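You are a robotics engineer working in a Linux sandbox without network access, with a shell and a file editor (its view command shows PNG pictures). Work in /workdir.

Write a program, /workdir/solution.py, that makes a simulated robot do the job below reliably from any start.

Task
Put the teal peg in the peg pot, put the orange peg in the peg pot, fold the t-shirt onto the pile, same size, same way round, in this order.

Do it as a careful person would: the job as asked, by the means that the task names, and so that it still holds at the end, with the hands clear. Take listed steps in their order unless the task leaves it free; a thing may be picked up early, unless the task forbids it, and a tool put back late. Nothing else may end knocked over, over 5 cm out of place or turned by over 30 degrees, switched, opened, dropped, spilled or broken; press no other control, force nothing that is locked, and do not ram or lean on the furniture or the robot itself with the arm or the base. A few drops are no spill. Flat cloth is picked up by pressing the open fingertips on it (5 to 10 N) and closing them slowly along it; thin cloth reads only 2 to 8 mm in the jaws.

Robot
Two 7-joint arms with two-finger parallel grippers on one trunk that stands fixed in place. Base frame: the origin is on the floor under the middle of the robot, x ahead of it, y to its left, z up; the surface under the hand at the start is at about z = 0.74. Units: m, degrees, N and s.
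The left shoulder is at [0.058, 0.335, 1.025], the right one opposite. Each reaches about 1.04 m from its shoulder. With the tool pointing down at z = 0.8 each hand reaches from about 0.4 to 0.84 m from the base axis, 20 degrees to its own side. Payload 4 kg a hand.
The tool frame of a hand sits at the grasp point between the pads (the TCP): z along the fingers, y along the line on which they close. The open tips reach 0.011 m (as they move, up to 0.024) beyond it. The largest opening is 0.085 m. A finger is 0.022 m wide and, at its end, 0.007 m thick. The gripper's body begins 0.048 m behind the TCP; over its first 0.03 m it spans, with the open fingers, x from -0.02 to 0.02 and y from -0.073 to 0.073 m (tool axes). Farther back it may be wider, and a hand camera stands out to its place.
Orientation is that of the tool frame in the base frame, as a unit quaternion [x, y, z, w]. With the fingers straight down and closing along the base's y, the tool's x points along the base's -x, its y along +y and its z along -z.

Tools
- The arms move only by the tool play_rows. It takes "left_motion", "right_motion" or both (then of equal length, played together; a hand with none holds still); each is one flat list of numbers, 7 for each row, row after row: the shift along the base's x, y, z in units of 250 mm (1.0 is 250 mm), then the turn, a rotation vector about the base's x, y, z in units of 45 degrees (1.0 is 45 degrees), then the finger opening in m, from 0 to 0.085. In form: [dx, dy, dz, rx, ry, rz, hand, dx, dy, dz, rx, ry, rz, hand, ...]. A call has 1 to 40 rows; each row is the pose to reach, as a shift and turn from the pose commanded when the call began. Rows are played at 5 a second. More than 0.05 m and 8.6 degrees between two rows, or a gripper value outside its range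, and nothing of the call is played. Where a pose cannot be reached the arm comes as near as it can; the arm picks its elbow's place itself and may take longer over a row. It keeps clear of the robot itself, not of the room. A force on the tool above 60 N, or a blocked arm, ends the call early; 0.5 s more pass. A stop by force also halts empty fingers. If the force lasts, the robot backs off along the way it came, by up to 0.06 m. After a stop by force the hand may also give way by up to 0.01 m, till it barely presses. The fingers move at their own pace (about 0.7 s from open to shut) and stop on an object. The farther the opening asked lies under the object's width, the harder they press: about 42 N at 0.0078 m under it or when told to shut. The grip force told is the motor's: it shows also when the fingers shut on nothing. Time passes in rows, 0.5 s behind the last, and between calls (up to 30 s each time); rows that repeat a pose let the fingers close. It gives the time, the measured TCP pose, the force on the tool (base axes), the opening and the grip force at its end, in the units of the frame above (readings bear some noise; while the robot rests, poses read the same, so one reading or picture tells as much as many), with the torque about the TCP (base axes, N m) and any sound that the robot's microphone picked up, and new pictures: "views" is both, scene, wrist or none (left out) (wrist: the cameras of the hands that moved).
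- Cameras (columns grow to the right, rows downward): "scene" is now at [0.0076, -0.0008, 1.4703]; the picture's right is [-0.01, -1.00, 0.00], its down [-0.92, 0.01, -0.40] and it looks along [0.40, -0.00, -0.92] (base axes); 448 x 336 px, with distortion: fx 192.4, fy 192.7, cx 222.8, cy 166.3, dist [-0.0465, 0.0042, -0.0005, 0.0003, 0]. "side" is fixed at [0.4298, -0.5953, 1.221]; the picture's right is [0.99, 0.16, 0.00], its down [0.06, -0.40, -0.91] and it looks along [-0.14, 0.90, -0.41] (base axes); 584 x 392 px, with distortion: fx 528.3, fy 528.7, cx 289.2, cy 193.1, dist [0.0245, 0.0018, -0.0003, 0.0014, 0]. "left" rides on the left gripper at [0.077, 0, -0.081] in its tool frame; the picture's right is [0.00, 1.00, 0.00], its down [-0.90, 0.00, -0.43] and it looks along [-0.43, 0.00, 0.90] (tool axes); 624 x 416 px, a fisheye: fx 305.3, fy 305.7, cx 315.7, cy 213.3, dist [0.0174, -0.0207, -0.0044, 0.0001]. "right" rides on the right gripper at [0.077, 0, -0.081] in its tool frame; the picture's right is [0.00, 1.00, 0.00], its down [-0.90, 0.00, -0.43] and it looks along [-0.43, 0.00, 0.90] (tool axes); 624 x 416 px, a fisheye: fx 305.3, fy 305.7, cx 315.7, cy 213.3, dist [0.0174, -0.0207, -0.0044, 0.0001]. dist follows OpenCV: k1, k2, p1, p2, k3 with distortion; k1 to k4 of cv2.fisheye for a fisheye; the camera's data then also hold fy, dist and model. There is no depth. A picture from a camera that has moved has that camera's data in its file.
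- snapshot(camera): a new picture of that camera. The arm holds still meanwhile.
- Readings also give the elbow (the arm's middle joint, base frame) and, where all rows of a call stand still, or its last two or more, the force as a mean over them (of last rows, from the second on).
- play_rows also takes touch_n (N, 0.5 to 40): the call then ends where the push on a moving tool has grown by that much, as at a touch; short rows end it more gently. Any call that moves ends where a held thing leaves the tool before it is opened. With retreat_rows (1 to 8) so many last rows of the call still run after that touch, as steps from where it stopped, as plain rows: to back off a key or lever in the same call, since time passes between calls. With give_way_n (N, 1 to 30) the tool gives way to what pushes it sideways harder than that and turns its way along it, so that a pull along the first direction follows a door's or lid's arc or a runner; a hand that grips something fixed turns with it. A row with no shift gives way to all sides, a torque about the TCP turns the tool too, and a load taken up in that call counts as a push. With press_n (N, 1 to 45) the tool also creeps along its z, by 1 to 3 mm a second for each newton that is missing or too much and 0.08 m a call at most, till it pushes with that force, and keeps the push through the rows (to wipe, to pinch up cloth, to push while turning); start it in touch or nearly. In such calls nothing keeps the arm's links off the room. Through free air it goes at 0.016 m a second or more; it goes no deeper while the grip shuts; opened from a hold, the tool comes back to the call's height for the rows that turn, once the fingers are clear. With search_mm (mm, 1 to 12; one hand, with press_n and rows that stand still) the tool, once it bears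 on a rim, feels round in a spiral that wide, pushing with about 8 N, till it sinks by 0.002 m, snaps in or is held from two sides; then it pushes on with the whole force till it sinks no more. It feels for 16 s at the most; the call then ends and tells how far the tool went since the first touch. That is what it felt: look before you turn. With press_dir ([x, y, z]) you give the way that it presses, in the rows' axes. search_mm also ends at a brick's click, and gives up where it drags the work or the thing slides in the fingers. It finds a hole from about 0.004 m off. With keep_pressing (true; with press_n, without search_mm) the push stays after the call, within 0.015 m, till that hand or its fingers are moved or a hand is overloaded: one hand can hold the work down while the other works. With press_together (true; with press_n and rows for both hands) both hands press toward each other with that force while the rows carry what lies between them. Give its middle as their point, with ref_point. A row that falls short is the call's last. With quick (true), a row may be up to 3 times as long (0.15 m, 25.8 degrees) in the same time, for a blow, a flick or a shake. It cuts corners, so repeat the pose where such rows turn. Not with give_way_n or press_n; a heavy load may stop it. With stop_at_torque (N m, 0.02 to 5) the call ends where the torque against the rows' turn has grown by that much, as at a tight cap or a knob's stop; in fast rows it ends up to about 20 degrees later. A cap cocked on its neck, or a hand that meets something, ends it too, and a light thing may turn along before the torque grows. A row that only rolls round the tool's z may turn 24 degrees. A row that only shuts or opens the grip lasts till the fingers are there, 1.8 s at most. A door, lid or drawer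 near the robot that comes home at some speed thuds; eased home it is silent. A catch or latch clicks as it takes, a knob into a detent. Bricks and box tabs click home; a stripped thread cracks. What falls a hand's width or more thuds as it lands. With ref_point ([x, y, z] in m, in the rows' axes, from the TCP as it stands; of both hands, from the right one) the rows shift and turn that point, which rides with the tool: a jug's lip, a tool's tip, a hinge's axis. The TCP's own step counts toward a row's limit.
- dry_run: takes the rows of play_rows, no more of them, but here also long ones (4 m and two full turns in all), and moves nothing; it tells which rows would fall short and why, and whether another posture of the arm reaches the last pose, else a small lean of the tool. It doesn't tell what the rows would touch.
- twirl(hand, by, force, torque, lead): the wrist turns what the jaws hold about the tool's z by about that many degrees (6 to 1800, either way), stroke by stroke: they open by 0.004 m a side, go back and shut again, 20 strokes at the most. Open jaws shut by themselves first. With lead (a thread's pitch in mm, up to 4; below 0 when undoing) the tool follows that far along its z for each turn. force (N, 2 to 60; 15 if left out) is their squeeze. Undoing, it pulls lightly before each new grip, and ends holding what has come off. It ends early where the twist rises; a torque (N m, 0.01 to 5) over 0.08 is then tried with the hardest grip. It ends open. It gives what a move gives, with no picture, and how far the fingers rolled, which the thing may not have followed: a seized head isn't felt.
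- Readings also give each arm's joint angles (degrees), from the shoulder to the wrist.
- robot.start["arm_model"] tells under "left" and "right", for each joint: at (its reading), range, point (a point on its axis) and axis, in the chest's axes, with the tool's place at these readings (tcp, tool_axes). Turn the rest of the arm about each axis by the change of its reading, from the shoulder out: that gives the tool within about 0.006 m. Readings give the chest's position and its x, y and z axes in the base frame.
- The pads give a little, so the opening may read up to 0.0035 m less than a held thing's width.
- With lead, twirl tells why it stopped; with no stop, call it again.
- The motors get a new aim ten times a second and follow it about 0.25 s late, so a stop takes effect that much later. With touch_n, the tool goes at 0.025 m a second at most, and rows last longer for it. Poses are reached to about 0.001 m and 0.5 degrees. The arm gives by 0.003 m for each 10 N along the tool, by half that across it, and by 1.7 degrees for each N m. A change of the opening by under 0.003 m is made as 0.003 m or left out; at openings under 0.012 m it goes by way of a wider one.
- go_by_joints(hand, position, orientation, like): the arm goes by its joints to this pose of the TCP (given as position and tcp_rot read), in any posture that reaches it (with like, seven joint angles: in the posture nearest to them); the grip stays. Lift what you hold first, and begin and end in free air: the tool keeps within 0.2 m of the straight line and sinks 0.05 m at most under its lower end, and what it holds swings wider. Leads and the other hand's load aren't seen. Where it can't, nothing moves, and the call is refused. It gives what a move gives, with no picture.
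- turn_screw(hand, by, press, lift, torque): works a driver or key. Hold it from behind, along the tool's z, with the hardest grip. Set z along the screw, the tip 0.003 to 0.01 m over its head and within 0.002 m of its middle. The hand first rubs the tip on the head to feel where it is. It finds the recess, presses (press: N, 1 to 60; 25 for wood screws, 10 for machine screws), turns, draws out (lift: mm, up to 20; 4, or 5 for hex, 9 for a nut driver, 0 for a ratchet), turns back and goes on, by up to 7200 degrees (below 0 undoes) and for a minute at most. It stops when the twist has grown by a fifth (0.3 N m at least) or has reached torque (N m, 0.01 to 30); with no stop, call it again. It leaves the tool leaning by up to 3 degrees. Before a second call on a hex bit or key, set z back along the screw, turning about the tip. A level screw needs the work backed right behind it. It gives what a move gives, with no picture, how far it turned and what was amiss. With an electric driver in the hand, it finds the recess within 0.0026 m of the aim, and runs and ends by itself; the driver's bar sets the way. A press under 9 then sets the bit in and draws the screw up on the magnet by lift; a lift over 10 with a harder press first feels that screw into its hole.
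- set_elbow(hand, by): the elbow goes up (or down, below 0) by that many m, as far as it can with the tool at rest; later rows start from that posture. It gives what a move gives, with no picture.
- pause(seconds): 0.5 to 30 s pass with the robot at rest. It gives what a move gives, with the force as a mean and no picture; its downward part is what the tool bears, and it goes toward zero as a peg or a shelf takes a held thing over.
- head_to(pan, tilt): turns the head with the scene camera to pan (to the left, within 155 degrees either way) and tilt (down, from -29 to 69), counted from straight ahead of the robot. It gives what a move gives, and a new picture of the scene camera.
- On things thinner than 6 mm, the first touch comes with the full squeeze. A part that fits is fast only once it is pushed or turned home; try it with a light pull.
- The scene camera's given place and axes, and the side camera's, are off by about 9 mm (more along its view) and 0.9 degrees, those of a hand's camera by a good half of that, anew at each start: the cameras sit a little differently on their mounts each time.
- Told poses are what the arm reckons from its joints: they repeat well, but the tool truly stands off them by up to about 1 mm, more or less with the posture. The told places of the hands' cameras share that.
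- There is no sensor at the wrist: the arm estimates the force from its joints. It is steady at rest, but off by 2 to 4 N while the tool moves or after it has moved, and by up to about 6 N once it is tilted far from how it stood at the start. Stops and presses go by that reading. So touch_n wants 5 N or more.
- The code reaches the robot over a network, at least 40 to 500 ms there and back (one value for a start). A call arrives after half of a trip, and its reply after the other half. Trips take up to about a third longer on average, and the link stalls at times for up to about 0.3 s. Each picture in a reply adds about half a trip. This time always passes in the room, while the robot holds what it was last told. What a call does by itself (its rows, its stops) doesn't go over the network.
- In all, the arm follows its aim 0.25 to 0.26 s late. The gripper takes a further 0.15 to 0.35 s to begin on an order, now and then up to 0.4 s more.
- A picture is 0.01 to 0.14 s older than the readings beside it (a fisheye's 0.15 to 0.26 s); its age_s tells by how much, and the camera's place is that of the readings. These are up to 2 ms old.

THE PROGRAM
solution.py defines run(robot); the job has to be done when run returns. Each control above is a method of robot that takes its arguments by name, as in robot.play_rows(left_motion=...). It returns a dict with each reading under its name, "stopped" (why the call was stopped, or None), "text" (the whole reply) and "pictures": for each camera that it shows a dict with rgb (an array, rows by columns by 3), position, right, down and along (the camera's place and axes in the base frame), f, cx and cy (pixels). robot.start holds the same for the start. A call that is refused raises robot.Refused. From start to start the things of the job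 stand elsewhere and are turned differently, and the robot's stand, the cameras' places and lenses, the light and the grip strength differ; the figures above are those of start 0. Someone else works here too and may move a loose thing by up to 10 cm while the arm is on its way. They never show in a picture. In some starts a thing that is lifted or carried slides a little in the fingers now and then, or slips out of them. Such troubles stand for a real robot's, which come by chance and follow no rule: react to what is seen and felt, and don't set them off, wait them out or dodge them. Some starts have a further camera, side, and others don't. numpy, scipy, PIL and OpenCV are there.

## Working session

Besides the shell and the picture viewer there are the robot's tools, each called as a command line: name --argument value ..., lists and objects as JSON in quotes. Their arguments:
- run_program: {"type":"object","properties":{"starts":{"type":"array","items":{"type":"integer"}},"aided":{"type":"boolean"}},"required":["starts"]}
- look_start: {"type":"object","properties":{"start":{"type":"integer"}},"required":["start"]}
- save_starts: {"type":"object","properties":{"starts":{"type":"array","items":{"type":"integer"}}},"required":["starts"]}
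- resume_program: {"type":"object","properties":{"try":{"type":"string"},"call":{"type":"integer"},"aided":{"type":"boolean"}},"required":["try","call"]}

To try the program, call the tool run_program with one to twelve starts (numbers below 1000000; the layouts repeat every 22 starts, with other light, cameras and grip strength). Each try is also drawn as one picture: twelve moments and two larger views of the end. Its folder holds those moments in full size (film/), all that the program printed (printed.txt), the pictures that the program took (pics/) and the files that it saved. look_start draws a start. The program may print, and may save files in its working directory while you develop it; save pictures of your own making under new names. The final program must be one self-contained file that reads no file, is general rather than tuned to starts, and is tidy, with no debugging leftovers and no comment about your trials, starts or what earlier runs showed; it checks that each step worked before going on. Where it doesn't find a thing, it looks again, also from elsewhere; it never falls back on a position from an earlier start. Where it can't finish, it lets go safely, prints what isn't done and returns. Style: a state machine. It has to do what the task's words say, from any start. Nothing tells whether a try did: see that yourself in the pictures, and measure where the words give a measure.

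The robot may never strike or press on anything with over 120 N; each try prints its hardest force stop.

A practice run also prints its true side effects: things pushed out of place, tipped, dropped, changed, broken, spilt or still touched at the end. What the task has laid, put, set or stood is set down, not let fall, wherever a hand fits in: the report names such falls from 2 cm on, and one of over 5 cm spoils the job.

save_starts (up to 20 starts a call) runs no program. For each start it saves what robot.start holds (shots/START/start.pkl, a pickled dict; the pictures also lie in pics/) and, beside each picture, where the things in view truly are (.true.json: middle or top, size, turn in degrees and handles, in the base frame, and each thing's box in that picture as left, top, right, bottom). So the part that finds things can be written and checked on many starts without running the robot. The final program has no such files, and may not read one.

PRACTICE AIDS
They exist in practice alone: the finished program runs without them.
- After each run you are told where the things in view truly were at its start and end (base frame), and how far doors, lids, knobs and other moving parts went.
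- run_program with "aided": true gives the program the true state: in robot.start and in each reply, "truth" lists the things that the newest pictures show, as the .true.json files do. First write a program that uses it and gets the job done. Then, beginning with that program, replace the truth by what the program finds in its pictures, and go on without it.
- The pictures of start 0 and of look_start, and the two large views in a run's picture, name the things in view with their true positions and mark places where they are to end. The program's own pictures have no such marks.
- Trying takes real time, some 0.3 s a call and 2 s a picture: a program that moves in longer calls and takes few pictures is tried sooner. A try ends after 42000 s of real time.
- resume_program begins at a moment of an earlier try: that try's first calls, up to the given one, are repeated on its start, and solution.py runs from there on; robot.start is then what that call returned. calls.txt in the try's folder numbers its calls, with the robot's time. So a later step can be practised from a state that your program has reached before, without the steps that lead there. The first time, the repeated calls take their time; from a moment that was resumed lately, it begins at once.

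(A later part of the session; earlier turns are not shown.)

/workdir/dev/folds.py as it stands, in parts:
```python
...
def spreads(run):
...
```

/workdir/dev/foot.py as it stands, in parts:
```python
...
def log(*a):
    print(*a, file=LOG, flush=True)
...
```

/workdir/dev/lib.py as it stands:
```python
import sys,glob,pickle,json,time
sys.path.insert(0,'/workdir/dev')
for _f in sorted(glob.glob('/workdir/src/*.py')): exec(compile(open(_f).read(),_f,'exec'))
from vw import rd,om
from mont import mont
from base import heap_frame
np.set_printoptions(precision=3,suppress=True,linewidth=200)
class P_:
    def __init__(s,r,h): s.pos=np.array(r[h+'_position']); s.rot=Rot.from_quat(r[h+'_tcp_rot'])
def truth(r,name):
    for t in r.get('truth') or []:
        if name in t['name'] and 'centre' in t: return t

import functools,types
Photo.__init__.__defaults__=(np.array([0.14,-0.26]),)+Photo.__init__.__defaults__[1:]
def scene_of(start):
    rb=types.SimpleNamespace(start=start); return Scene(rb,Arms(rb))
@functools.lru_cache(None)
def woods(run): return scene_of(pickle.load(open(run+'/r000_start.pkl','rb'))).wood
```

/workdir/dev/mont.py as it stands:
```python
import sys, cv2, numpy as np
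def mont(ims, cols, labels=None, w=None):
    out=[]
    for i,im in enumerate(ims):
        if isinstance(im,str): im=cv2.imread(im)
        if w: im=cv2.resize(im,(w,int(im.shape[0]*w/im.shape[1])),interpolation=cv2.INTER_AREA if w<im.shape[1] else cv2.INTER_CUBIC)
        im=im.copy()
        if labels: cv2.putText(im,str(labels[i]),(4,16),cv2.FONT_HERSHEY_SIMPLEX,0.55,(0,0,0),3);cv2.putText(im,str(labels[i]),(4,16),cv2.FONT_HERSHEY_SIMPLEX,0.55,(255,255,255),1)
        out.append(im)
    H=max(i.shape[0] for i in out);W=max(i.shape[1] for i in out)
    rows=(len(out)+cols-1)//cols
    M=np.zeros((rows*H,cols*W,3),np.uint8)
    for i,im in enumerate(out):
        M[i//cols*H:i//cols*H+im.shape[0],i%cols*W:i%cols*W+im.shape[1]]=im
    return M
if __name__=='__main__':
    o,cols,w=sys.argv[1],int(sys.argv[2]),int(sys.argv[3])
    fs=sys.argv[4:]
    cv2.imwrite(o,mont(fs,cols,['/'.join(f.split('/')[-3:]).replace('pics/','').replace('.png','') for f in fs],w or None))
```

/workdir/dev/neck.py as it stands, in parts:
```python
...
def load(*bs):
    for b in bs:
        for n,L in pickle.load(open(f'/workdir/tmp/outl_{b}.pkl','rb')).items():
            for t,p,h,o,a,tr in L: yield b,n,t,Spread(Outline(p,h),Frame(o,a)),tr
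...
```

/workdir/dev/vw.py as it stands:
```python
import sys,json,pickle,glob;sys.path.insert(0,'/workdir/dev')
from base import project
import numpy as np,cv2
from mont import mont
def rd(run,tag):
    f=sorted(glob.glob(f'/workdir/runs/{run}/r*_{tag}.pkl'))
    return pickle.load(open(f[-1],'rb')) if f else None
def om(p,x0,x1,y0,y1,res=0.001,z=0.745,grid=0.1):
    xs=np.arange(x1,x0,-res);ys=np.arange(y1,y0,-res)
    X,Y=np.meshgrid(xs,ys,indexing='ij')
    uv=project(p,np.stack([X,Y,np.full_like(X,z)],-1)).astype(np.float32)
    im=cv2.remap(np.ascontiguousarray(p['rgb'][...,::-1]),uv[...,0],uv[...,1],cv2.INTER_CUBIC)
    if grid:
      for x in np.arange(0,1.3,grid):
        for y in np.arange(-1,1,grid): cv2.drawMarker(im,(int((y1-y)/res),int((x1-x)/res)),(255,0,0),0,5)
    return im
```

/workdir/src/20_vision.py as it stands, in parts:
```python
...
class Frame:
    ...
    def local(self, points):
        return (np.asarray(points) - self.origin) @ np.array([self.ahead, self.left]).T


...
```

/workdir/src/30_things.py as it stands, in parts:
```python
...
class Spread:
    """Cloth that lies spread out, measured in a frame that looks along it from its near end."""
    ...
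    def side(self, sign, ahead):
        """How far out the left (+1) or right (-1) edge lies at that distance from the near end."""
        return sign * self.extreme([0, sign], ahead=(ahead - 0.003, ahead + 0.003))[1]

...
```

```bash
cd /workdir; cat src/55_transfer.py dev/foot.py dev/var.py dev/build.sh; ls dev; cat dev/final.py dev/looks.py dev/folds.py
```

```text
class Transfer:
    """A way to carry the folded shirt onto the pile between both hands.

    The hands hold it on a line through its middle, which is turned from straight across
    by `skew` degrees. Where the hand `behind` can't reach far enough, the shirt is set down
    short by `shortfall` along that line, and the other hand pulls it the rest of the way.
    """

    def __init__(self, arms, handling, shirt, pile, skew):
        self.arms, self.shirt, self.skew = arms, shirt, skew
        self.goal = Frame(pile.frame.point(-shirt.length / 2, 0), pile.frame.angle)
        middle = P["s"] - abs(skew) / 40 * (P["s"] - 0.105)
        self.droop = 0.75 * max(middle, shirt.length - middle) + 0.02 + 0.0006 * abs(skew)
        self.lead = P["k"] * (0.105 - middle)
        self.behind = max(HANDS, key=lambda hand: np.linalg.norm(
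            pile.frame.point(0, SIDE[hand] * pile.width / 2) - arms.shoulder[hand][:2]))
        self.shortfall = math.inf
        try:
            self.grips = both(lambda hand: handling.around_edge(hand, shirt.edge(SIDE[hand], shirt.frame.point(middle, 0), skew)))
        except Stuck:
            return
        self.plan({hand: grip.shut(grip.pose) for hand, grip in self.grips.items()})

    def plan(self, held):
        self.held = held
        self.shortfall = next((short for short in np.arange(0, 0.15, 0.004) if self.within_reach(short)), math.inf)

    def within_reach(self, short):
        try:
            return all(np.linalg.norm(pose.lean) < 72 for pose in self.descent(short)[-1].values())
        except Stuck:
            return False

    def outward(self, hand, place=None):
        return SIDE[hand] * unit((place or self.goal).angle + 90 + self.skew)

    def short_of_goal(self, short):
        return Frame(self.goal.origin + short * self.outward(self.behind), self.goal.angle)

    def holding(self, place, ahead, height, hands=HANDS):
        """The poses that have the shirt in that frame, so far ahead and so high over the pile's top."""
        def pose(hand):
            frame, held, outward = self.shirt.frame, self.held[hand], self.outward(hand, place)
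            point = at(place.point(*frame.local(held.tips[:2]) + [ahead, 0]) + outward * P["taut"], PILE_TOP + height)
            return self.arms.reaching(hand, point, held.yaw + place.angle - frame.angle, 0.0, -outward * P["carry_lean"])
        return {hand: pose(hand) for hand in hands}

    def flight(self):
        start, end = self.shirt.frame, self.short_of_goal(self.shortfall)
        return [self.holding(Frame(start.origin + (end.origin - start.origin) * t, start.angle + (end.angle - start.angle) * t),
                             self.lead * t, self.droop) for t in (0, 0.25, 0.5, 0.75)]

    def descent(self, short):
        """The fold's end droops and touches first, so it trails while the shirt comes down."""
        return [self.holding(self.short_of_goal(short), self.lead * share, height) for share, height in
                ((1, self.droop), (0.55, 0.6 * self.droop), (0.15, 0.27 * self.droop), (0, P["set_h"]))]

    def pull(self):
        hands = [OTHER[self.behind]]
        return [self.holding(self.short_of_goal(self.shortfall * share), 0, height, hands)
                for share, height in ((0.8, P["drag_h"]), (0.2, P["drag_h"]), (0, P["set_h"]))]


# ---- development harness
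import time, os, re, sys, pickle, traceback
T0 = time.time()
N = int(re.search(r"start(\d+)", os.getcwd()).group(1))
LOG = open('log.txt', 'w')
TAG = ['init']; CNT = [0]
def log(*a):
    print(*a, file=LOG, flush=True)
class Spy:
    def __init__(s, robot):
        s.r = robot; s.start = robot.start; s.Refused = robot.Refused
    def __getattr__(s, name):
        f = getattr(s.r, name)
        def g(**k):
            CNT[0] += 1
            try: r = f(**k)
            except s.Refused as e:
                log(CNT[0], TAG[0], name, 'REFUSED', e); raise
            n = max([len(k[m]) // 7 for m in ('left_motion', 'right_motion') if m in k], default=0)
            who = sys._getframe(1); chain = []
            while who and len(chain) < 6:
                chain.append(who.f_code.co_name); who = who.f_back
            chain = [c for c in chain if c not in ('play', 'move', 'g', 'run', '<lambda>', 'w')][:2]
            if 'left_position' in r:
                log(f"{CNT[0]} [+{time.time()-T0:.0f}] {TAG[0]} {'<'.join(chain)} {name} n{n} t{r['time_s']} {r['stopped'] or ''}",
                    *[f"| {h[0]} {np.round(r[h+'_position'],3).tolist()} F{r[h+'_wrist_force']} w{r[h+'_gripper_width']} j{np.round(r[h+'_joint angles']).astype(int).tolist()}" for h in HANDS if name != 'play_rows' or h + '_motion' in k])
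            for l in r['text'].split('\n'):
                if not re.match(r'(time_s|left_|right_|left joints|right joints|chest|head pan)', l): log('     !', l[:300])
            if r.get('pictures'):
                for t in r.get('truth') or []:
                    if 'yellow' in t['name'] and 'own_corners' in t: log('      TRUE own', t['own_corners'], 'neck', t['neck'], 'open', t['lies_open'], 'top', t['top_z'], 'corners', t['corners']); break
                pickle.dump(r, open(f'r{CNT[0]:03d}_{TAG[0]}.pkl', 'wb'))
            return r
        return g
def _wrap_state(name):
    f = getattr(Job, name)
    def w(self):
        TAG[0] = name; log('==', name); return f(self)
    w.__name__ = name; setattr(Job, name, w)
for _n, _v in list(vars(Job).items()):
    if callable(_v) and hasattr(_v, '__code__') and _v.__code__.co_argcount == 1 and _n != 'run': _wrap_state(_n)
_carry = Handling.carry
def carry(self, *a, **k):
    ok = _carry(self, *a, **k)
    if SNAP and 'side' in self.arms.robot.start['pictures']: self.arms.robot.snapshot(camera='side')
    if SNAP and 'stack' in TAG[0]: self.arms.robot.snapshot(camera='scene')
    return ok
Handling.carry = carry
_pinch = Handling.pinch
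def pinch(self, poses, *a, **k):
    c = CNT[0] + 1; ok = _pinch(self, poses, *a, **k)
    log('    PINCH', dict(tag=TAG[0], call=c, hands={h: (p.tips.round(4).tolist(), round(float(p.yaw), 1), float(p.grip), float(self.arms.width(h)) * bool(ok)) for h, p in ((h, g.pose) for h, g in (ok or poses).items())}))
    return ok
Handling.pinch = pinch
def _spy_result(cls, name):
    f = getattr(cls, name)
    def w(self, *a, **k):
        v = f(self, *a, **k)
        d = lambda fr: dict(origin=np.round(fr.origin, 4).tolist(), angle=round(float(fr.angle), 1))
        if isinstance(v, Frame): log('   ', name, d(v))
        elif isinstance(v, Box): log('   ', name, a[0], d(v.frame), round(v.length, 3), round(v.width, 3))
        elif isinstance(v, Spread): log('   ', name, d(v.frame), 'len', round(v.length, 3), 'area', round(v.outline.area, 4))
        pickle.dump({h: self.offset[h] for h in HANDS}, open('offsets.pkl', 'wb'))
        return v
    setattr(cls, name, w)
for _n in ('lane', 'search', 'spread'): _spy_result(Scene, _n)
def resume(robot, batch, call, state):
    d = f'/workdir/runs/{batch}_start{N}'
    first = pickle.load(open(d + '/r000_start.pkl', 'rb')); pickle.dump(first, open('r000_start.pkl', 'wb'))
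    spy = Spy(robot); spy.start = {**first, **robot.start}; CNT[0] = call
    job = Job(spy); scene = job.scene; spy.start = first; scene.wood = Job(spy).scene.wood
    scene.offset = pickle.load(open(d + '/offsets.pkl', 'rb')); scene.clarity = both(lambda h: 1.0)
    scene.table = find_table(Photo(first['pictures']['scene'], scene.wood['scene']))
    keep = {}
    for l in open(d + '/log.txt'):
        m = re.match(r'(\d+) \[', l)
        if m and int(m.group(1)) > call: break
        m = re.match(r' +(search \w+|spread) (\{.*\}) (?:len )?(\S+) (?:area )?(\S+)', l)
        if m: keep[m.group(1)] = l; f = eval(m.group(2)); keep[m.group(1), 0] = Box(Frame(np.array(f['origin']), f['angle']), float(m.group(3)), float(m.group(4)))
    for k, l in keep.items():
        if isinstance(k, str): log(l.rstrip())
    scene.pile, scene.pot = keep['search pile', 0], keep['search pot', 0]; scene.mat = scene.pot
    scene.roughly.update(pile=scene.pile.centre, pot=scene.pot.centre)
    b = keep['spread', 0]
    pickle.dump(robot.start, open(f'r{call:03d}_resumed.pkl', 'wb')); pickle.dump(scene.offset, open('offsets.pkl', 'wb'))
    if all(h in robot.start['pictures'] for h in HANDS):
        job.shirt = Spread(find_shirt([scene.photo(h) for h in HANDS], b.frame.point(b.length / 2, 0), CLOTH), b.frame)
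        job.shirt = job.shirt.centred(*((0.52, 0.92) if 'side' in state or 'smooth' in state else (0.15, 0.8))) if state != 'fold_second_side' else job.shirt
    job.survey = getattr(job, state)
    try: job.run()
    except Stuck as reason: print('Stuck:', reason)
_run = run
def run(robot):
    P.update(VAR.get(N, {})); log(P)
    try:
        if N in RESUME: return resume(robot, *RESUME[N])
        pickle.dump(robot.start, open('r000_start.pkl', 'wb'))
        _run(Spy(robot))
    except Exception:
        log(traceback.format_exc()); print(traceback.format_exc()[-300:])
SNAP = True
RESUME = {}
VAR = {99: dict(), 121: dict(skew=20), 100: dict(), 122: dict(skew=20, drag_h=.08), 108: dict(sh_sweep=.03), 103: dict(sh_sweep=.03), 97: dict(),
       87: dict(s=.12), 105: dict(s=.115, sh_sweep=.03), 106: dict(s=.14), 107: dict(taut=.004, sh_sweep=.03), 110: dict(s=.125, carry_lean=50)}
cd /workdir; cat src/*.py dev/foot.py dev/var.py > solution.py
allpics.py
base.py
build.sh
cache.py
dbg.py
e1.py
e2.py
e3.py
exp.py
fake.py
fake2.py
fakeres.py
fin.py
final.py
folds.py
foot.py
hmap.py
kin.py
lib.py
looks.py
mont.py
neck.py
pins.py
sides.py
v1.py
v2.py
v3.py
var.py
vw.py
# final state on the pile, in the pile's frame: final.py BATCH [starts] cols
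import sys; sys.path.insert(0,'/workdir/dev')
from looks import *
import re
b=sys.argv[1]; ims=[];lab=[]; res=0.001; half=0.16
def boxes(run):
    out=None
    for l in open(run+'/log.txt'):
        m=re.match(r' +search pile (\{.*\}) (\S+) (\S+)',l)
        if m: f=eval(m.group(1)); out=Box(Frame(np.array(f['origin']),f['angle']),float(m.group(2)),float(m.group(3)))
    return out
def view(phs,fr,z):
    a,l=np.meshgrid(np.arange(half,-half,-res),np.arange(half,-half,-res),indexing='ij'); P3=np.dstack([fr.point(a,l),np.full_like(a,z)])
    im=np.zeros(a.shape+(3,),np.uint8); best=np.full(a.shape,9.)
    for ph in phs:
        uv=ph.project(P3).astype(np.float32); I=cv2.remap(np.ascontiguousarray(ph.data['rgb'][...,::-1]),uv[...,0],uv[...,1],cv2.INTER_CUBIC)
        d=np.linalg.norm(P3[...,:2]-ph.position[:2],axis=-1)+3*~ph.shows(ph.clear,P3); k=d<best; im[k]=I[k]; best[k]=d[k]
    return im
px=lambda q:np.round(np.stack([half-np.asarray(q)[...,1],half-np.asarray(q)[...,0]],-1)/res).astype(np.int32)
for n in eval(sys.argv[2]):
    run=f'/workdir/runs/{b}_start{n}'; pile=boxes(run)
    for tag in os.environ.get('TAGS','fold_across,inspect').split(','):
        fs=[(f,pickle.load(open(f,'rb'))) for f in sorted(glob.glob(f'{run}/r*_{tag}*.pkl'))]
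        fs=[(f,r) for f,r in fs if 'right' in r['pictures'] or 'left' in r['pictures']]
        if not fs: ims.append(np.zeros((9,9,3),np.uint8)); lab.append(f'{n} none'); continue
        f,r=fs[-1] if tag!='inspect' else fs[0]; phs=photos(run,r); s=truth(r,'yellow')
        if tag=='inspect': fr=pile.frame; z=0.803
        else:
            z=0.765; o=find_shirt(phs,np.mean([p.position[:2] for p in phs],0)+[.03,0],0.755); bx=o.tightest_box(); fr=Frame(bx.centre,wrap(bx.frame.angle,90))
        im=view(phs,fr,z)
        cv2.polylines(im,[px(np.array([[1,1],[1,-1],[-1,-1],[-1,1]])*[.1145,.0945])],True,(255,0,0),1)
        if s:
            for q in s['own_corners']+[s['neck']]: cv2.circle(im,tuple(px(fr.local(q[:2]))),2,(0,0,255),-1)
        ims.append(im); lab.append(f"{n} {tag[:6]} {s and s['top_z']}")
cv2.imwrite('/workdir/tmp/a.png',mont(ims,int(sys.argv[3]),lab))
# fused top-down views of every two-handed look of a batch:  looks.py BATCH [starts] [tags] [res]
import sys; sys.path.insert(0,'/workdir/dev')
from lib import *
import os
def photos(run,r):
    off=pickle.load(open(f'{run}/offsets.pkl','rb')); out=[]
    for h in HANDS:
        if h in r['pictures']:
            p=P_(r,h); out.append(Photo(r['pictures'][h],woods(run)[h],off[h],p.pos+p.rot.apply([0.011,0,tip_reach(min(.085,r[h+'_gripper_width']))])))
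    return out
def fuse(phs,c,half=0.27,res=0.002,z=0.744):
    xs=np.arange(c[0]+half,c[0]-half,-res);ys=np.arange(c[1]+half,c[1]-half,-res); X,Y=np.meshgrid(xs,ys,indexing='ij'); P3=np.dstack([X,Y,np.full_like(X,z)])
    im=np.zeros(X.shape+(3,),np.uint8); best=np.full(X.shape,9.)
    for ph in phs:
        uv=ph.project(P3).astype(np.float32); I=cv2.remap(np.ascontiguousarray(ph.data['rgb'][...,::-1]),uv[...,0],uv[...,1],cv2.INTER_CUBIC)
        d=np.hypot(X-ph.position[0],Y-ph.position[1])+3*~ph.shows(ph.clear,P3); k=d<best; im[k]=I[k]; best[k]=d[k]
    px=lambda q:np.round(np.stack([c[1]+half-np.asarray(q)[...,1],c[0]+half-np.asarray(q)[...,0]],-1)/res).astype(np.int32)
    for x in np.arange(0,1.3,.05):
        for y in np.arange(-1,1,.05): cv2.circle(im,tuple(px([x,y])),0,(255,0,0),-1)
    return im,px
if __name__=='__main__':
    b=sys.argv[1]; starts=eval(sys.argv[2]); tags=sys.argv[3].split(','); res=float(sys.argv[4]); cols=int(sys.argv[5]); mx=int(sys.argv[6]) if len(sys.argv)>6 else 1
    half=float(os.environ.get('HALF',.27)); ims=[];lab=[]
    for n in starts:
        run=glob.glob(f'/workdir/runs/{b}_start{n}*')[0]
        for tag in tags:
            k=0
            for f in sorted(glob.glob(f'{run}/r*_{tag}*.pkl')):
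                r=pickle.load(open(f,'rb'))
                if not('left' in r['pictures'] and 'right' in r['pictures'] or tag=='inspect' and 'right' in r['pictures']): continue
                phs=photos(run,r); s=truth(r,'yellow'); c=np.array(s['centre'][:2]) if s else np.mean([p.position[:2] for p in phs],0)
                im,px=fuse(phs,c,half,res,0.8 if tag=='inspect' else .744); o=find_shirt(phs,c,0.8 if tag=='inspect' else CLOTH)
                if o is not None and os.environ.get('OUT'): cv2.polylines(im,[px(o.points)],True,(255,0,0),1)
                if s:
                    for q in s['own_corners']+[s['neck']]: cv2.circle(im,tuple(px(q[:2])),2,(0,0,255),-1)
                ims.append(im);lab.append(f"{n} {os.path.basename(f)[1:-4][:14]}"); k+=1
                if k>=mx: break
            for _ in range(mx-k): ims.append(np.zeros((10,10,3),np.uint8));lab.append('')
    cv2.imwrite('/workdir/tmp/a.png',mont(ims,cols,lab))
# fold lines after each side fold: folds.py BATCH [starts]
import sys; sys.path.insert(0,'/workdir/dev')
from looks import *
import re
def spreads(run):
    out=[];tag='';call=0
    for l in open(run+'/log.txt'):
        if l.startswith('=='): tag=l.split()[1]
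        m=re.match(r'(\d+) \[',l)
        if m: call=int(m.group(1))
        m=re.match(r' +spread (\{.*\}) len (\S+)',l)
        if m:
            fs=glob.glob(f'{run}/r{call:03d}_*.pkl')
            if not fs: continue
            r=pickle.load(open(fs[0],'rb')); f=eval(m.group(1)); fr=Frame(np.array(f['origin']),f['angle'])
            out.append((tag,Spread(find_shirt(photos(run,r),fr.point(float(m.group(2))/2,0),CLOTH),fr),truth(r,'yellow'),r))
    return out
if __name__=='__main__':
  for n in eval(sys.argv[2]):
    run=f'/workdir/runs/{sys.argv[1]}_start{n}'; S=spreads(run); Pn=eval(open(run+'/log.txt').readline())
    flat=[s for s in S if s[0] in('turn_over','smooth_out')][-1]; c=flat[1].centred(.52,.92); fr=c.frame
    o=f"{n} seq{int(Pn.get('seq',0))} b{Pn['bite']} len {c.length:.3f} w {c.width(.52,.92):.3f} area {c.outline.area:.4f} neck {np.round(fr.local(flat[2]['neck'][:2]),3)} z{flat[2]['neck'][2]}"
    for t,s,tr,r in S:
        if 'side' in t:
            sp=Spread(s.outline,fr); sg=1 if 'first' in t else -1; oc=fr.local(np.array(tr['own_corners'])[:,:2])
            o+=f" | {[int(sp.side(sg,a)*1000) for a in (.06,.13,.22,.32,.41)]} hem {int(1000*sg*oc[0 if sg>0 else 1,1])} cuff {int(1000*sg*oc[3 if sg>0 else 2,1])}"
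    print(o)
```

```bash
cd /workdir; S="[87,97,99,100,103,105,106,107,108,110,121,122]"; python3 dev/folds.py 014 "$S"; HALF=0.26 python3 dev/looks.py 014 "[87,97,99,100,103,105]" smooth_out,fold_first,fold_second 0.0016 6 1
```

```text
87 seq0 b0.027 len 0.435 w 0.315 area 0.1395 neck [0.009 0.003] z0.742 | [78, 79, 83, 85, 84] hem 39 cuff -41 | [84, 84, 85, 89, 75] hem 55 cuff -16
97 seq0 b0.027 len 0.433 w 0.321 area 0.1404 neck [ 0.008 -0.005] z0.742 | [84, 86, 89, 90, 90] hem 24 cuff -27 | [91, 94, 91, 88, 85] hem 28 cuff 8
99 seq0 b0.027 len 0.438 w 0.321 area 0.1458 neck [ 0.008 -0.007] z0.742 | [89, 94, 96, 99, 97] hem 30 cuff -23 | [85, 88, 85, 89, 85] hem 76 cuff -16
100 seq0 b0.027 len 0.439 w 0.322 area 0.1383 neck [ 0.011 -0.002] z0.742 | [99, 98, 103, 100, 94] hem 35 cuff 41 | [93, 87, 86, 88, 89] hem 33 cuff 13
103 seq0 b0.027 len 0.426 w 0.319 area 0.1393 neck [ 0.006 -0.007] z0.742 | [84, 83, 86, 85, 80] hem 25 cuff -1 | [83, 86, 86, 92, 95] hem 42 cuff -36
105 seq0 b0.027 len 0.427 w 0.326 area 0.1440 neck [0.008 0.004] z0.742 | [82, 79, 81, 89, 89] hem 29 cuff -9 | [88, 91, 94, 92, 88] hem 32 cuff -19
106 seq0 b0.027 len 0.432 w 0.322 area 0.1396 neck [0.012 0.002] z0.742 | [105, 103, 104, 104, 100] hem 34 cuff -8 | [81, 84, 87, 83, 61] hem 41 cuff 27
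107 seq0 b0.027 len 0.440 w 0.322 area 0.1436 neck [ 0.012 -0.001] z0.742 | [81, 81, 87, 91, 94] hem 35 cuff -38 | [90, 90, 90, 94, 95] hem 50 cuff -16
108 seq0 b0.027 len 0.436 w 0.319 area 0.1432 neck [ 0.009 -0.009] z0.742 | [78, 84, 87, 88, 87] hem 25 cuff -15 | [90, 93, 91, 93, 92] hem 34 cuff -26
110 seq0 b0.027 len 0.432 w 0.325 area 0.1401 neck [0.01  0.004] z0.742 | [107, 106, 109, 109, 112] hem 57 cuff -15 | [85, 89, 88, 86, 76] hem 45 cuff 6
121 seq0 b0.027 len 0.432 w 0.315 area 0.1428 neck [0.007 0.   ] z0.742 | [93, 93, 96, 95, 89] hem 57 cuff -28 | [81, 87, 90, 93, 92] hem 57 cuff -28
122 seq0 b0.027 len 0.431 w 0.324 area 0.1427 neck [ 0.007 -0.003] z0.742 | [106, 102, 102, 96, 86] hem 24 cuff -18 | [77, 80, 83, 89, 90] hem 57 cuff -34
```

View /workdir/tmp/a.png

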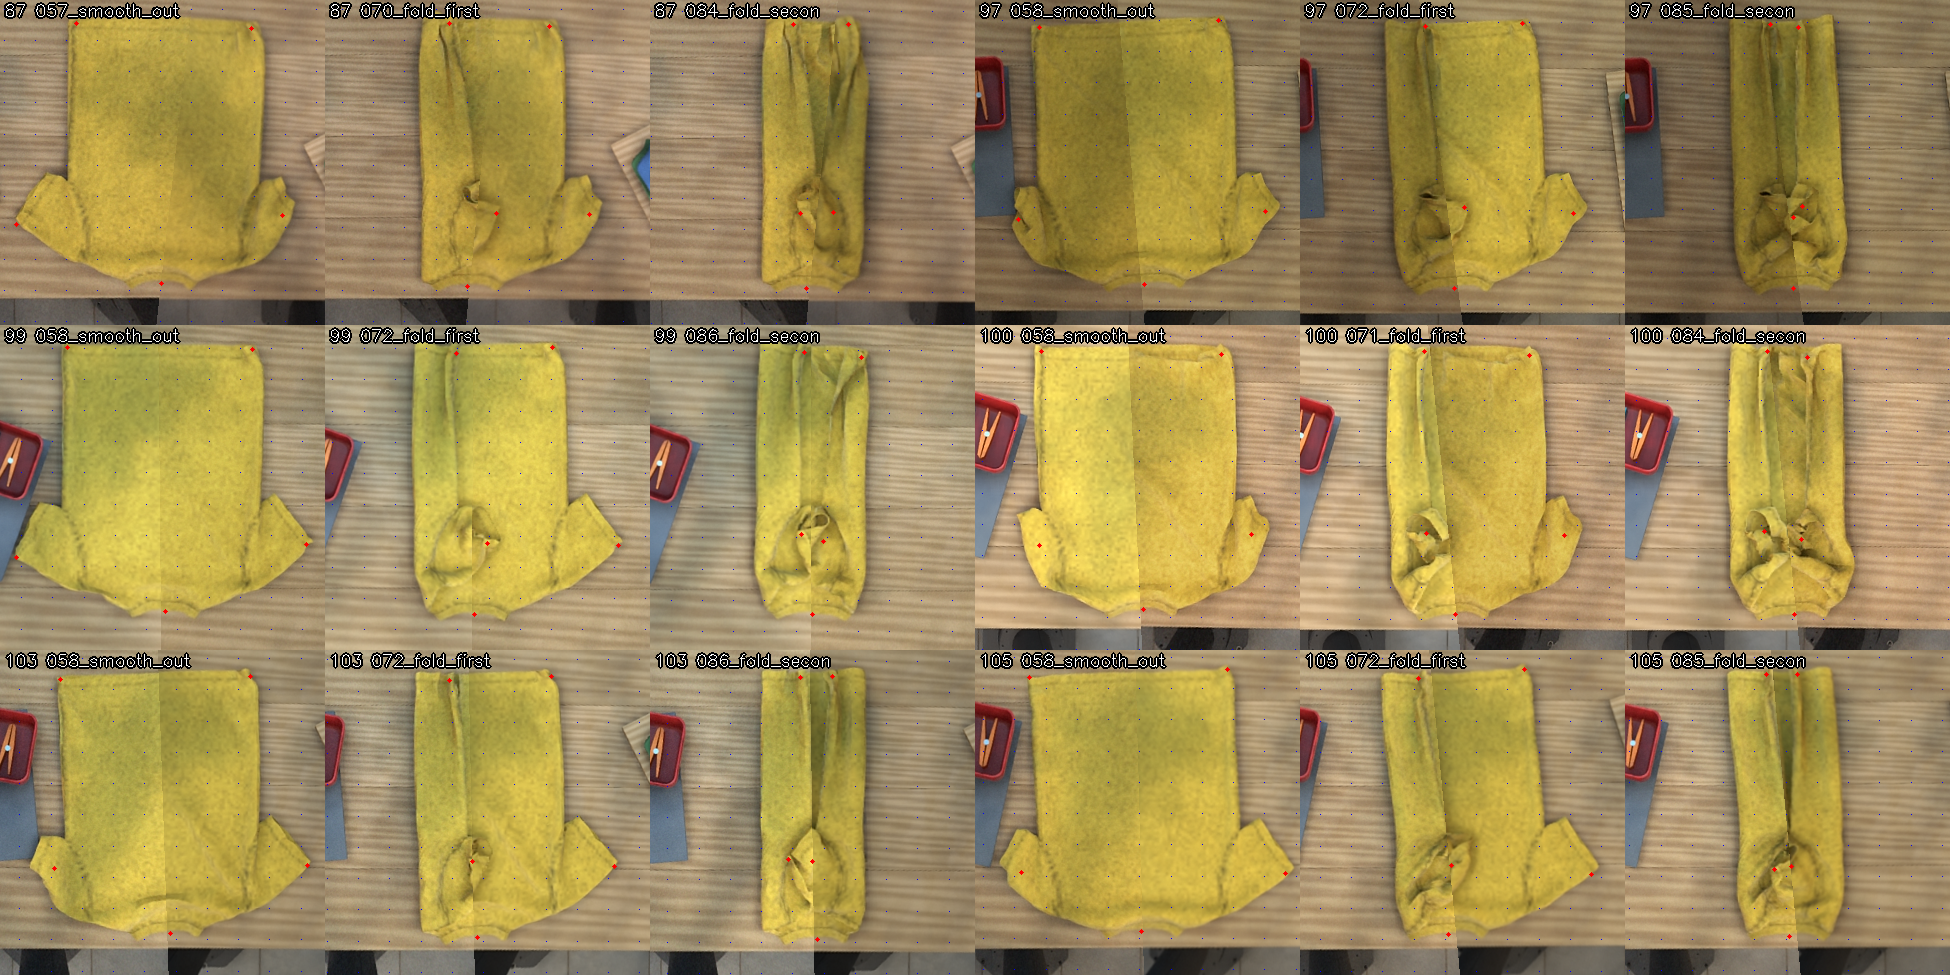

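```bash
cd /workdir; HALF=0.26 python3 dev/looks.py 014 "[106,107,108,110,121,122]" smooth_out,fold_first,fold_second,fold_across 0.0020 8 1
```

```text
(no output)
```

View /workdir/tmp/a.png

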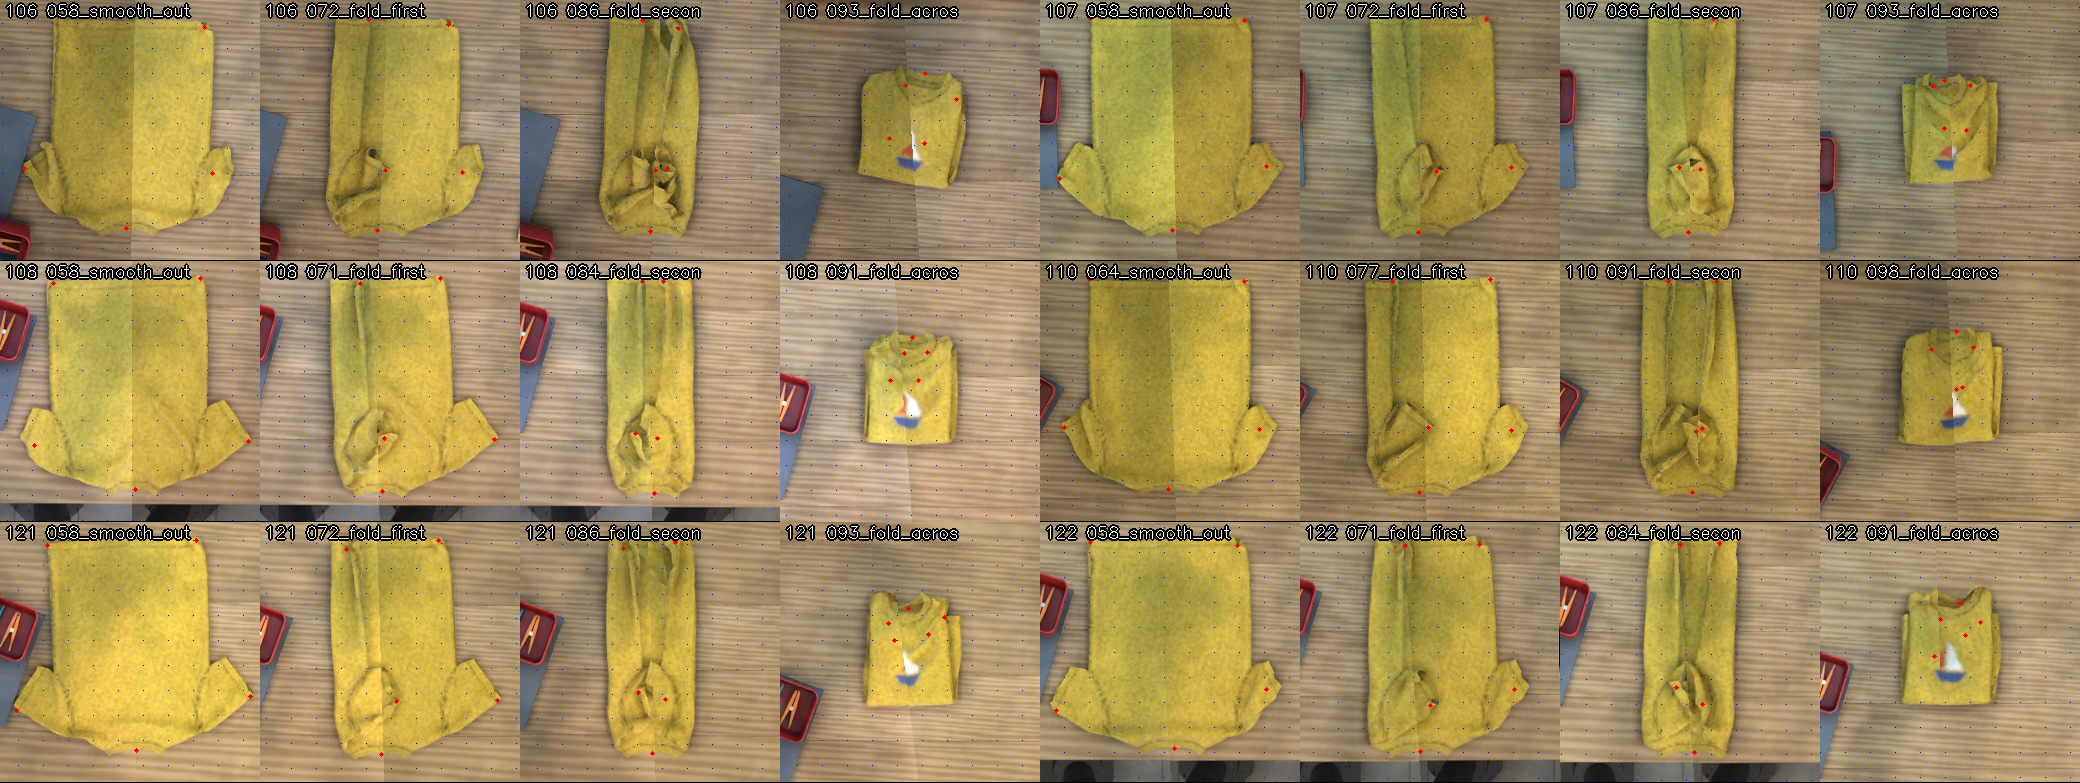

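```bash
cd /workdir; cat dev/fin.py; cat dev/lib.py; python3 - <<'E'
import pickle,glob
f=sorted(glob.glob('runs/014_start106/r*inspect*.pkl'))[0]
r=pickle.load(open(f,'rb'))
for t in r['truth']: print(t)
E
cat runs/014_start106/printed.txt; ls runs/014_start106 | head -50
```

```text
# true measures after each stage: fin.py BATCH [starts] tags
import sys; sys.path.insert(0,'/workdir/dev')
from lib import *
for n in eval(sys.argv[2]):
    out=[]
    for tag in sys.argv[3].split(','):
        fs=[f for f in sorted(glob.glob(f'/workdir/runs/{sys.argv[1]}_start{n}/r*_{tag}*.pkl'))]
        for f in fs[::-1]:
            r=pickle.load(open(f,'rb')); s=truth(r,'yellow')
            if s and 'right' in r['pictures']:
                C=np.array(s['corners'])[:,:2]; e=np.linalg.norm(C-np.roll(C,1,0),axis=1)
                out.append(f"{tag}: top {s['top_z']:.3f} open {s['lies_open']} edges {np.round(e,3).tolist()}"); break
    print(n,' | '.join(out))
import sys,glob,pickle,json,time
sys.path.insert(0,'/workdir/dev')
for _f in sorted(glob.glob('/workdir/src/*.py')): exec(compile(open(_f).read(),_f,'exec'))
from vw import rd,om
from mont import mont
from base import heap_frame
np.set_printoptions(precision=3,suppress=True,linewidth=200)
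class P_:
    def __init__(s,r,h): s.pos=np.array(r[h+'_position']); s.rot=Rot.from_quat(r[h+'_tcp_rot'])
def truth(r,name):
    for t in r.get('truth') or []:
        if name in t['name'] and 'centre' in t: return t

import functools,types
Photo.__init__.__defaults__=(np.array([0.14,-0.26]),)+Photo.__init__.__defaults__[1:]
def scene_of(start):
    rb=types.SimpleNamespace(start=start); return Scene(rb,Arms(rb))
@functools.lru_cache(None)
def woods(run): return scene_of(pickle.load(open(run+'/r000_start.pkl','rb'))).wood
{'name': 'teal peg', 'centre': [0.291, 0.11, 0.755], 'size': [0.076, 0.022, 0.017], 'yaw': -102.0, 'tilt': 4, 'foot_top_z': [0.746, 0.765]}
{'name': 'peg pot', 'top': [0.309, 0.103, 0.748], 'size': [0.11, 0.09], 'yaw': 166.0}
{'name': 'orange peg', 'centre': [0.331, 0.1, 0.758], 'size': [0.076, 0.022, 0.017], 'yaw': -102.0, 'tilt': 4, 'foot_top_z': [0.749, 0.767]}
{'name': 'yellow t-shirt', 'centre': [0.418, -0.56, 0.807], 'corners': [[0.314, -0.632, 0.807], [0.491, -0.672, 0.809], [0.535, -0.495, 0.795], [0.366, -0.443, 0.811]], 'top_z': 0.833, 'own_corners': [[0.508, -0.549, 0.799], [0.466, -0.656, 0.806], [0.392, -0.582, 0.817], [0.408, -0.521, 0.807]], 'lies_open': 0.28, 'neck': [0.523, -0.603, 0.792]}
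{'name': 'folded blue t-shirt', 'centre': [0.42, -0.558, 0.78], 'size': [0.189, 0.229, 0.021], 'yaw': -101.0, 'tilt': 0, 'foot_top_z': [0.77, 0.791]}
{'name': 'folded green t-shirt', 'centre': [0.43, -0.559, 0.759], 'size': [0.189, 0.229, 0.021], 'yaw': -104.0, 'tilt': 0, 'foot_top_z': [0.747, 0.771]}
{'name': 'clothes board', 'centre': [0.426, -0.554, 0.744], 'size': [0.21, 0.26, 0.009], 'yaw': -103.0, 'tilt': 0, 'foot_top_z': [0.74, 0.749]}
on pile [-0.096 -0.109] [0.126 0.108] 0.229 0.191 0.041
calls.txt
film
film.png
log.txt
offsets.pkl
pics
printed.txt
r000_start.pkl
r004_survey.pkl
r005_survey.pkl
r007_survey.pkl
r008_put_teal_peg.pkl
r017_put_teal_peg.pkl
r018_put_orange_peg.pkl
r027_put_orange_peg.pkl
r028_put_orange_peg.pkl
r030_spread_by_cuffs.pkl
r035_spread_by_cuffs.pkl
r037_spread_by_cuffs.pkl
r040_spread_by_cuffs.pkl
r045_turn_over.pkl
r047_turn_over.pkl
r049_turn_over.pkl
r054_smooth_out.pkl
r056_smooth_out.pkl
r058_smooth_out.pkl
r069_fold_first_side.pkl
r072_fold_first_side.pkl
r083_fold_second_side.pkl
r086_fold_second_side.pkl
r091_fold_across.pkl
r093_fold_across.pkl
r095_stack.pkl
r100_stack.pkl
r101_stack.pkl
r103_stack.pkl
r104_stack.pkl
r107_inspect.pkl
solution.py
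```

```bash
cd /workdir; ls runs | sed 's/_start.*//' | sort | uniq -c | tr '\n' ' '; cat > dev/folds2.py <<'E'
import sys; sys.path.insert(0,'/workdir/dev')
from folds import *
def pinches(run):
    return [eval(l.split('PINCH',1)[1]) for l in open(run+'/log.txt') if 'PINCH' in l]
if __name__=='__main__':
 for b in sys.argv[1].split(','):
  for run in sorted(glob.glob(f'/workdir/runs/{b}_start*')):
    try:
        S=spreads(run); PI=pinches(run)
        flat=[s for s in S if s[0] in('turn_over','smooth_out')][-1]
        f1=[s for s in S if s[0]=='fold_first_side'][-1]; f2=[s for s in S if s[0]=='fold_second_side'][-1]
    except Exception as e: print(run[-12:],'x'); continue
    fr=f1[1].frame; A=(.06,.13,.22,.32,.40); mm=lambda v:np.round(np.array(v)*1000).astype(int).tolist()
    s0=Spread(flat[1].outline,fr); s1=Spread(f1[1].outline,fr); s2=Spread(f2[1].outline,fr)
    print(run[-12:],'neck',mm(fr.local(flat[2]['neck'][:2])[1]),'body',mm([s0.side(1,.3),s0.side(-1,.3)]),'slide1',mm([s0.side(-1,a)-s1.side(-1,a) for a in (.1,.3,.4)]),'slide2',mm([s1.side(1,a)-s2.side(1,a) for a in (.1,.3,.4)]))
    for tag,sg,s,tr,tr0 in (('fold_first_side',1,s1,f1[2],flat[2]),('fold_second_side',-1,s2,f2[2],f1[2])):
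        g=[(h,mm(fr.local(v[0][:2])*[1,sg]),round(v[3]*1000,1)) for p in PI if p['tag']==tag for h,v in p['hands'].items()]
        oc=fr.local(np.array(tr['own_corners'])[:,:2]); oc0=fr.local(np.array(tr0['own_corners'])[:,:2]); ih=0 if sg>0 else 1; ic=3 if sg>0 else 2
        print('     ',mm([s.side(sg,a) for a in A]),'hem',mm(sg*oc0[ih,1]),'>',mm(sg*oc[ih,1]),'cuff',mm(sg*oc0[ic,1]),'>',mm(sg*oc[ic,1]),[x[1:] for x in g])
E
python3 dev/folds2.py 014,013
```

```text
      1 002       1 004       4 005      12 006      12 007      12 008      12 009       1 010       1 011      12 012      12 013      12 014 014_start100 neck 0 body [162, 160] slide1 [2, 7, 8] slide2 [0, 3, 4]
      [101, 100, 104, 100, 96] hem 147 > 35 cuff 161 > 43 [([112, 173], 2.3), ([417, 146], 2.3)]
      [92, 86, 86, 89, 90] hem 133 > 34 cuff 177 > 12 [([126, 190], 2.7), ([397, 140], 2.7)]
014_start103 neck -6 body [160, 159] slide1 [7, 7, 9] slide2 [1, 10, 9]
      [86, 85, 87, 86, 81] hem 156 > 25 cuff 176 > -1 [([120, 191], 3.7), ([402, 149], 4.4)]
      [82, 86, 86, 93, 95] hem 137 > 42 cuff 229 > -38 [([112, 213], 3.0), ([407, 134], 4.1)]
014_start105 neck 9 body [165, 160] slide1 [1, 6, 11] slide2 [1, 10, 10]
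      [86, 83, 84, 89, 90] hem 161 > 29 cuff 195 > -6 [([121, 207], 4.2), ([398, 153], 3.4)]
      [84, 88, 92, 92, 90] hem 142 > 33 cuff 228 > -23 [([91, 216], 2.7), ([401, 141], 4.9)]
014_start106 neck 1 body [161, 162] slide1 [3, 6, 11] slide2 [1, 3, 3]
      [105, 102, 104, 105, 100] hem 153 > 35 cuff 210 > -10 [([115, 195], 2.4), ([401, 151], 1.9)]
      [83, 85, 87, 84, 64] hem 127 > 41 cuff 165 > 28 [([132, 192], 2.4), ([407, 138], 4.0)]
014_start107 neck 0 body [161, 162] slide1 [3, 7, 8] slide2 [1, 9, 12]
      [82, 82, 88, 92, 93] hem 163 > 36 cuff 227 > -38 [([117, 216], 3.6), ([415, 150], 2.3)]
      [90, 90, 91, 94, 97] hem 137 > 50 cuff 187 > -17 [([133, 201], 2.6), ([420, 139], 3.6)]
014_start108 neck -4 body [159, 160] slide1 [5, 6, 11] slide2 [3, 9, 9]
      [82, 88, 89, 88, 86] hem 147 > 24 cuff 195 > -12 [([116, 202], 4.0), ([410, 147], 4.0)]
      [87, 90, 90, 94, 93] hem 137 > 37 cuff 234 > -30 [([105, 217], 2.7), ([412, 136], 4.4)]
014_start110 neck 6 body [163, 163] slide1 [0, 6, 9] slide2 [1, 5, 10]
      [109, 108, 110, 109, 111] hem 160 > 57 cuff 212 > -14 [([130, 200], 2.3), ([401, 149], 2.0)]
      [83, 88, 88, 87, 79] hem 138 > 46 cuff 178 > 5 [([127, 194], 4.0), ([411, 139], 4.0)]
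014_start121 neck -2 body [157, 158] slide1 [-2, 6, 8] slide2 [3, 10, 11]
      [92, 93, 95, 95, 89] hem 161 > 57 cuff 235 > -29 [([103, 221], 3.6), ([402, 148], 4.0)]
      [83, 88, 91, 94, 94] hem 127 > 57 cuff 233 > -27 [([104, 216], 2.9), ([409, 132], 3.6)]
014_start122 neck -11 body [161, 164] slide1 [14, 9, 9] slide2 [1, 6, 3]
      [99, 98, 100, 95, 88] hem 158 > 26 cuff 225 > -25 [([93, 220], 2.8), ([405, 152], 3.1)]
      [85, 86, 86, 90, 90] hem 123 > 56 cuff 195 > -29 [([133, 207], 3.1), ([404, 133], 4.3)]
/014_start87 neck 4 body [158, 157] slide1 [3, 8, 12] slide2 [0, 4, 6]
      [79, 80, 84, 86, 85] hem 145 > 39 cuff 237 > -41 [([108, 219], 3.2), ([409, 146], 2.9)]
      [84, 84, 85, 89, 76] hem 122 > 55 cuff 189 > -17 [([132, 194], 3.6), ([410, 130], 3.2)]
/014_start97 neck 5 body [162, 159] slide1 [3, 3, 4] slide2 [0, 4, 7]
      [92, 93, 92, 92, 89] hem 146 > 22 cuff 200 > -21 [([105, 195], 2.7), ([408, 149], 2.7)]
      [83, 87, 88, 88, 89] hem 134 > 31 cuff 195 > 2 [([113, 197], 2.7), ([403, 139], 4.4)]
/014_start99 neck 1 body [160, 160] slide1 [6, 13, 13] slide2 [4, 9, 10]
      [95, 99, 100, 100, 97] hem 152 > 29 cuff 238 > -19 [([95, 209], 2.3), ([417, 150], 3.6)]
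      [80, 83, 83, 89, 87] hem 127 > 78 cuff 228 > -21 [([117, 212], 2.9), ([415, 130], 2.9)]
013_start104 neck -12 body [162, 162] slide1 [9, 8, 8] slide2 [-8, -2, 0]
      [94, 95, 96, 96, 92] hem 161 > 29 cuff 161 > 7 [([115, 185], 3.2), ([404, 148], 3.6)]
      [63, 64, 63, 70, 85] hem 130 > 41 cuff 215 > 7 [([133, 197], 2.9), ([423, 136], 3.6)]
/013_start79 neck -19 body [158, 158] slide1 [15, 14, 17] slide2 [3, 5, 3]
      [88, 89, 93, 89, 83] hem 164 > 42 cuff 222 > -38 [([100, 209], 2.7), ([433, 151], 3.5)]
      [82, 88, 97, 99, 101] hem 115 > 50 cuff 198 > 11 [([133, 166], 4.1), ([421, 125], 2.4)]
/013_start82 neck 0 body [158, 157] slide1 [3, 1, 0] slide2 [1, 2, -5]
      [108, 105, 102, 90, 78] hem 143 > -4 cuff 182 > 14 [([136, 173], 2.4), ([390, 147], 2.7)]
      [90, 88, 86, 85, 82] hem 147 > 13 cuff 228 > -22 [([103, 213], 2.4), ([395, 145], 2.7)]
/013_start84 neck 3 body [163, 163] slide1 [2, 4, 5] slide2 [4, 6, 4]
      [94, 95, 93, 92, 89] hem 160 > 23 cuff 228 > -41 [([107, 215], 2.3), ([401, 150], 2.0)]
      [84, 87, 86, 86, 83] hem 140 > 25 cuff 222 > -18 [([103, 210], 2.0), ([411, 140], 4.3)]
/013_start88 neck -1 body [164, 163] slide1 [2, 10, 14] slide2 [1, 5, 6]
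      [92, 91, 92, 95, 91] hem 158 > 15 cuff 237 > -46 [([98, 226], 2.5), ([401, 151], 2.8)]
      [92, 91, 94, 94, 91] hem 130 > 41 cuff 175 > 18 [([132, 181], 3.9), ([412, 132], 3.9)]
/013_start90 neck 3 body [163, 163] slide1 [4, 3, 2] slide2 [0, 3, 0]
      [93, 90, 85, 83, 76] hem 164 > 9 cuff 214 > -27 [([100, 203], 2.5), ([393, 152], 2.8)]
      [90, 90, 90, 94, 89] hem 141 > 20 cuff 196 > -10 [([116, 198], 2.5), ([408, 145], 3.6)]
/013_start92 neck -9 body [161, 161] slide1 [0, 10, 16] slide2 [0, 4, 9]
      [97, 97, 95, 92, 90] hem 157 > 18 cuff 197 > -17 [([84, 193], 3.2), ([401, 150], 2.8)]
      [91, 93, 95, 90, 82] hem 137 > 57 cuff 167 > 26 [([126, 185], 2.4), ([416, 130], 4.0)]
/013_start94 neck -4 body [159, 159] slide1 [1, 7, 10] slide2 [6, 7, 7]
      [92, 90, 91, 90, 85] hem 151 > 18 cuff 233 > -52 [([97, 223], 2.4), ([407, 147], 3.6)]
      [88, 93, 95, 91, 87] hem 137 > 32 cuff 156 > 59 [([82, 170], 3.2), ([413, 135], 4.3)]
/013_start95 neck 5 body [158, 157] slide1 [2, 7, 11] slide2 [3, 7, 10]
      [85, 87, 89, 88, 86] hem 162 > 27 cuff 214 > -23 [([108, 199], 2.7), ([383, 145], 3.1)]
      [94, 95, 97, 93, 79] hem 133 > 44 cuff 214 > -26 [([95, 202], 2.7), ([402, 133], 4.1)]
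/013_start97 neck -13 body [162, 162] slide1 [5, 0, 1] slide2 [0, 7, 6]
      [97, 98, 97, 93, 81] hem 152 > 4 cuff 182 > -6 [([100, 178], 2.4), ([405, 151], 2.4)]
      [90, 87, 86, 89, 92] hem 146 > 35 cuff 214 > -24 [([128, 214], 2.4), ([408, 143], 3.6)]
/013_start98 neck 5 body [161, 162] slide1 [5, 5, 7] slide2 [7, 9, 12]
      [91, 87, 86, 88, 85] hem 160 > 20 cuff 236 > -77 [([107, 228], 2.4), ([406, 153], 2.4)]
      [89, 93, 95, 98, 95] hem 153 > 53 cuff 212 > -7 [([97, 192], 2.7), ([403, 145], 3.2)]
/013_start99 neck -6 body [161, 158] slide1 [1, 10, 14] slide2 [0, 5, 11]
      [96, 97, 97, 94, 93] hem 146 > 17 cuff 224 > -29 [([93, 199], 3.6), ([411, 149], 3.6)]
      [87, 90, 89, 93, 97] hem 137 > 48 cuff 193 > -9 [([92, 192], 2.3), ([411, 133], 2.3)]
```

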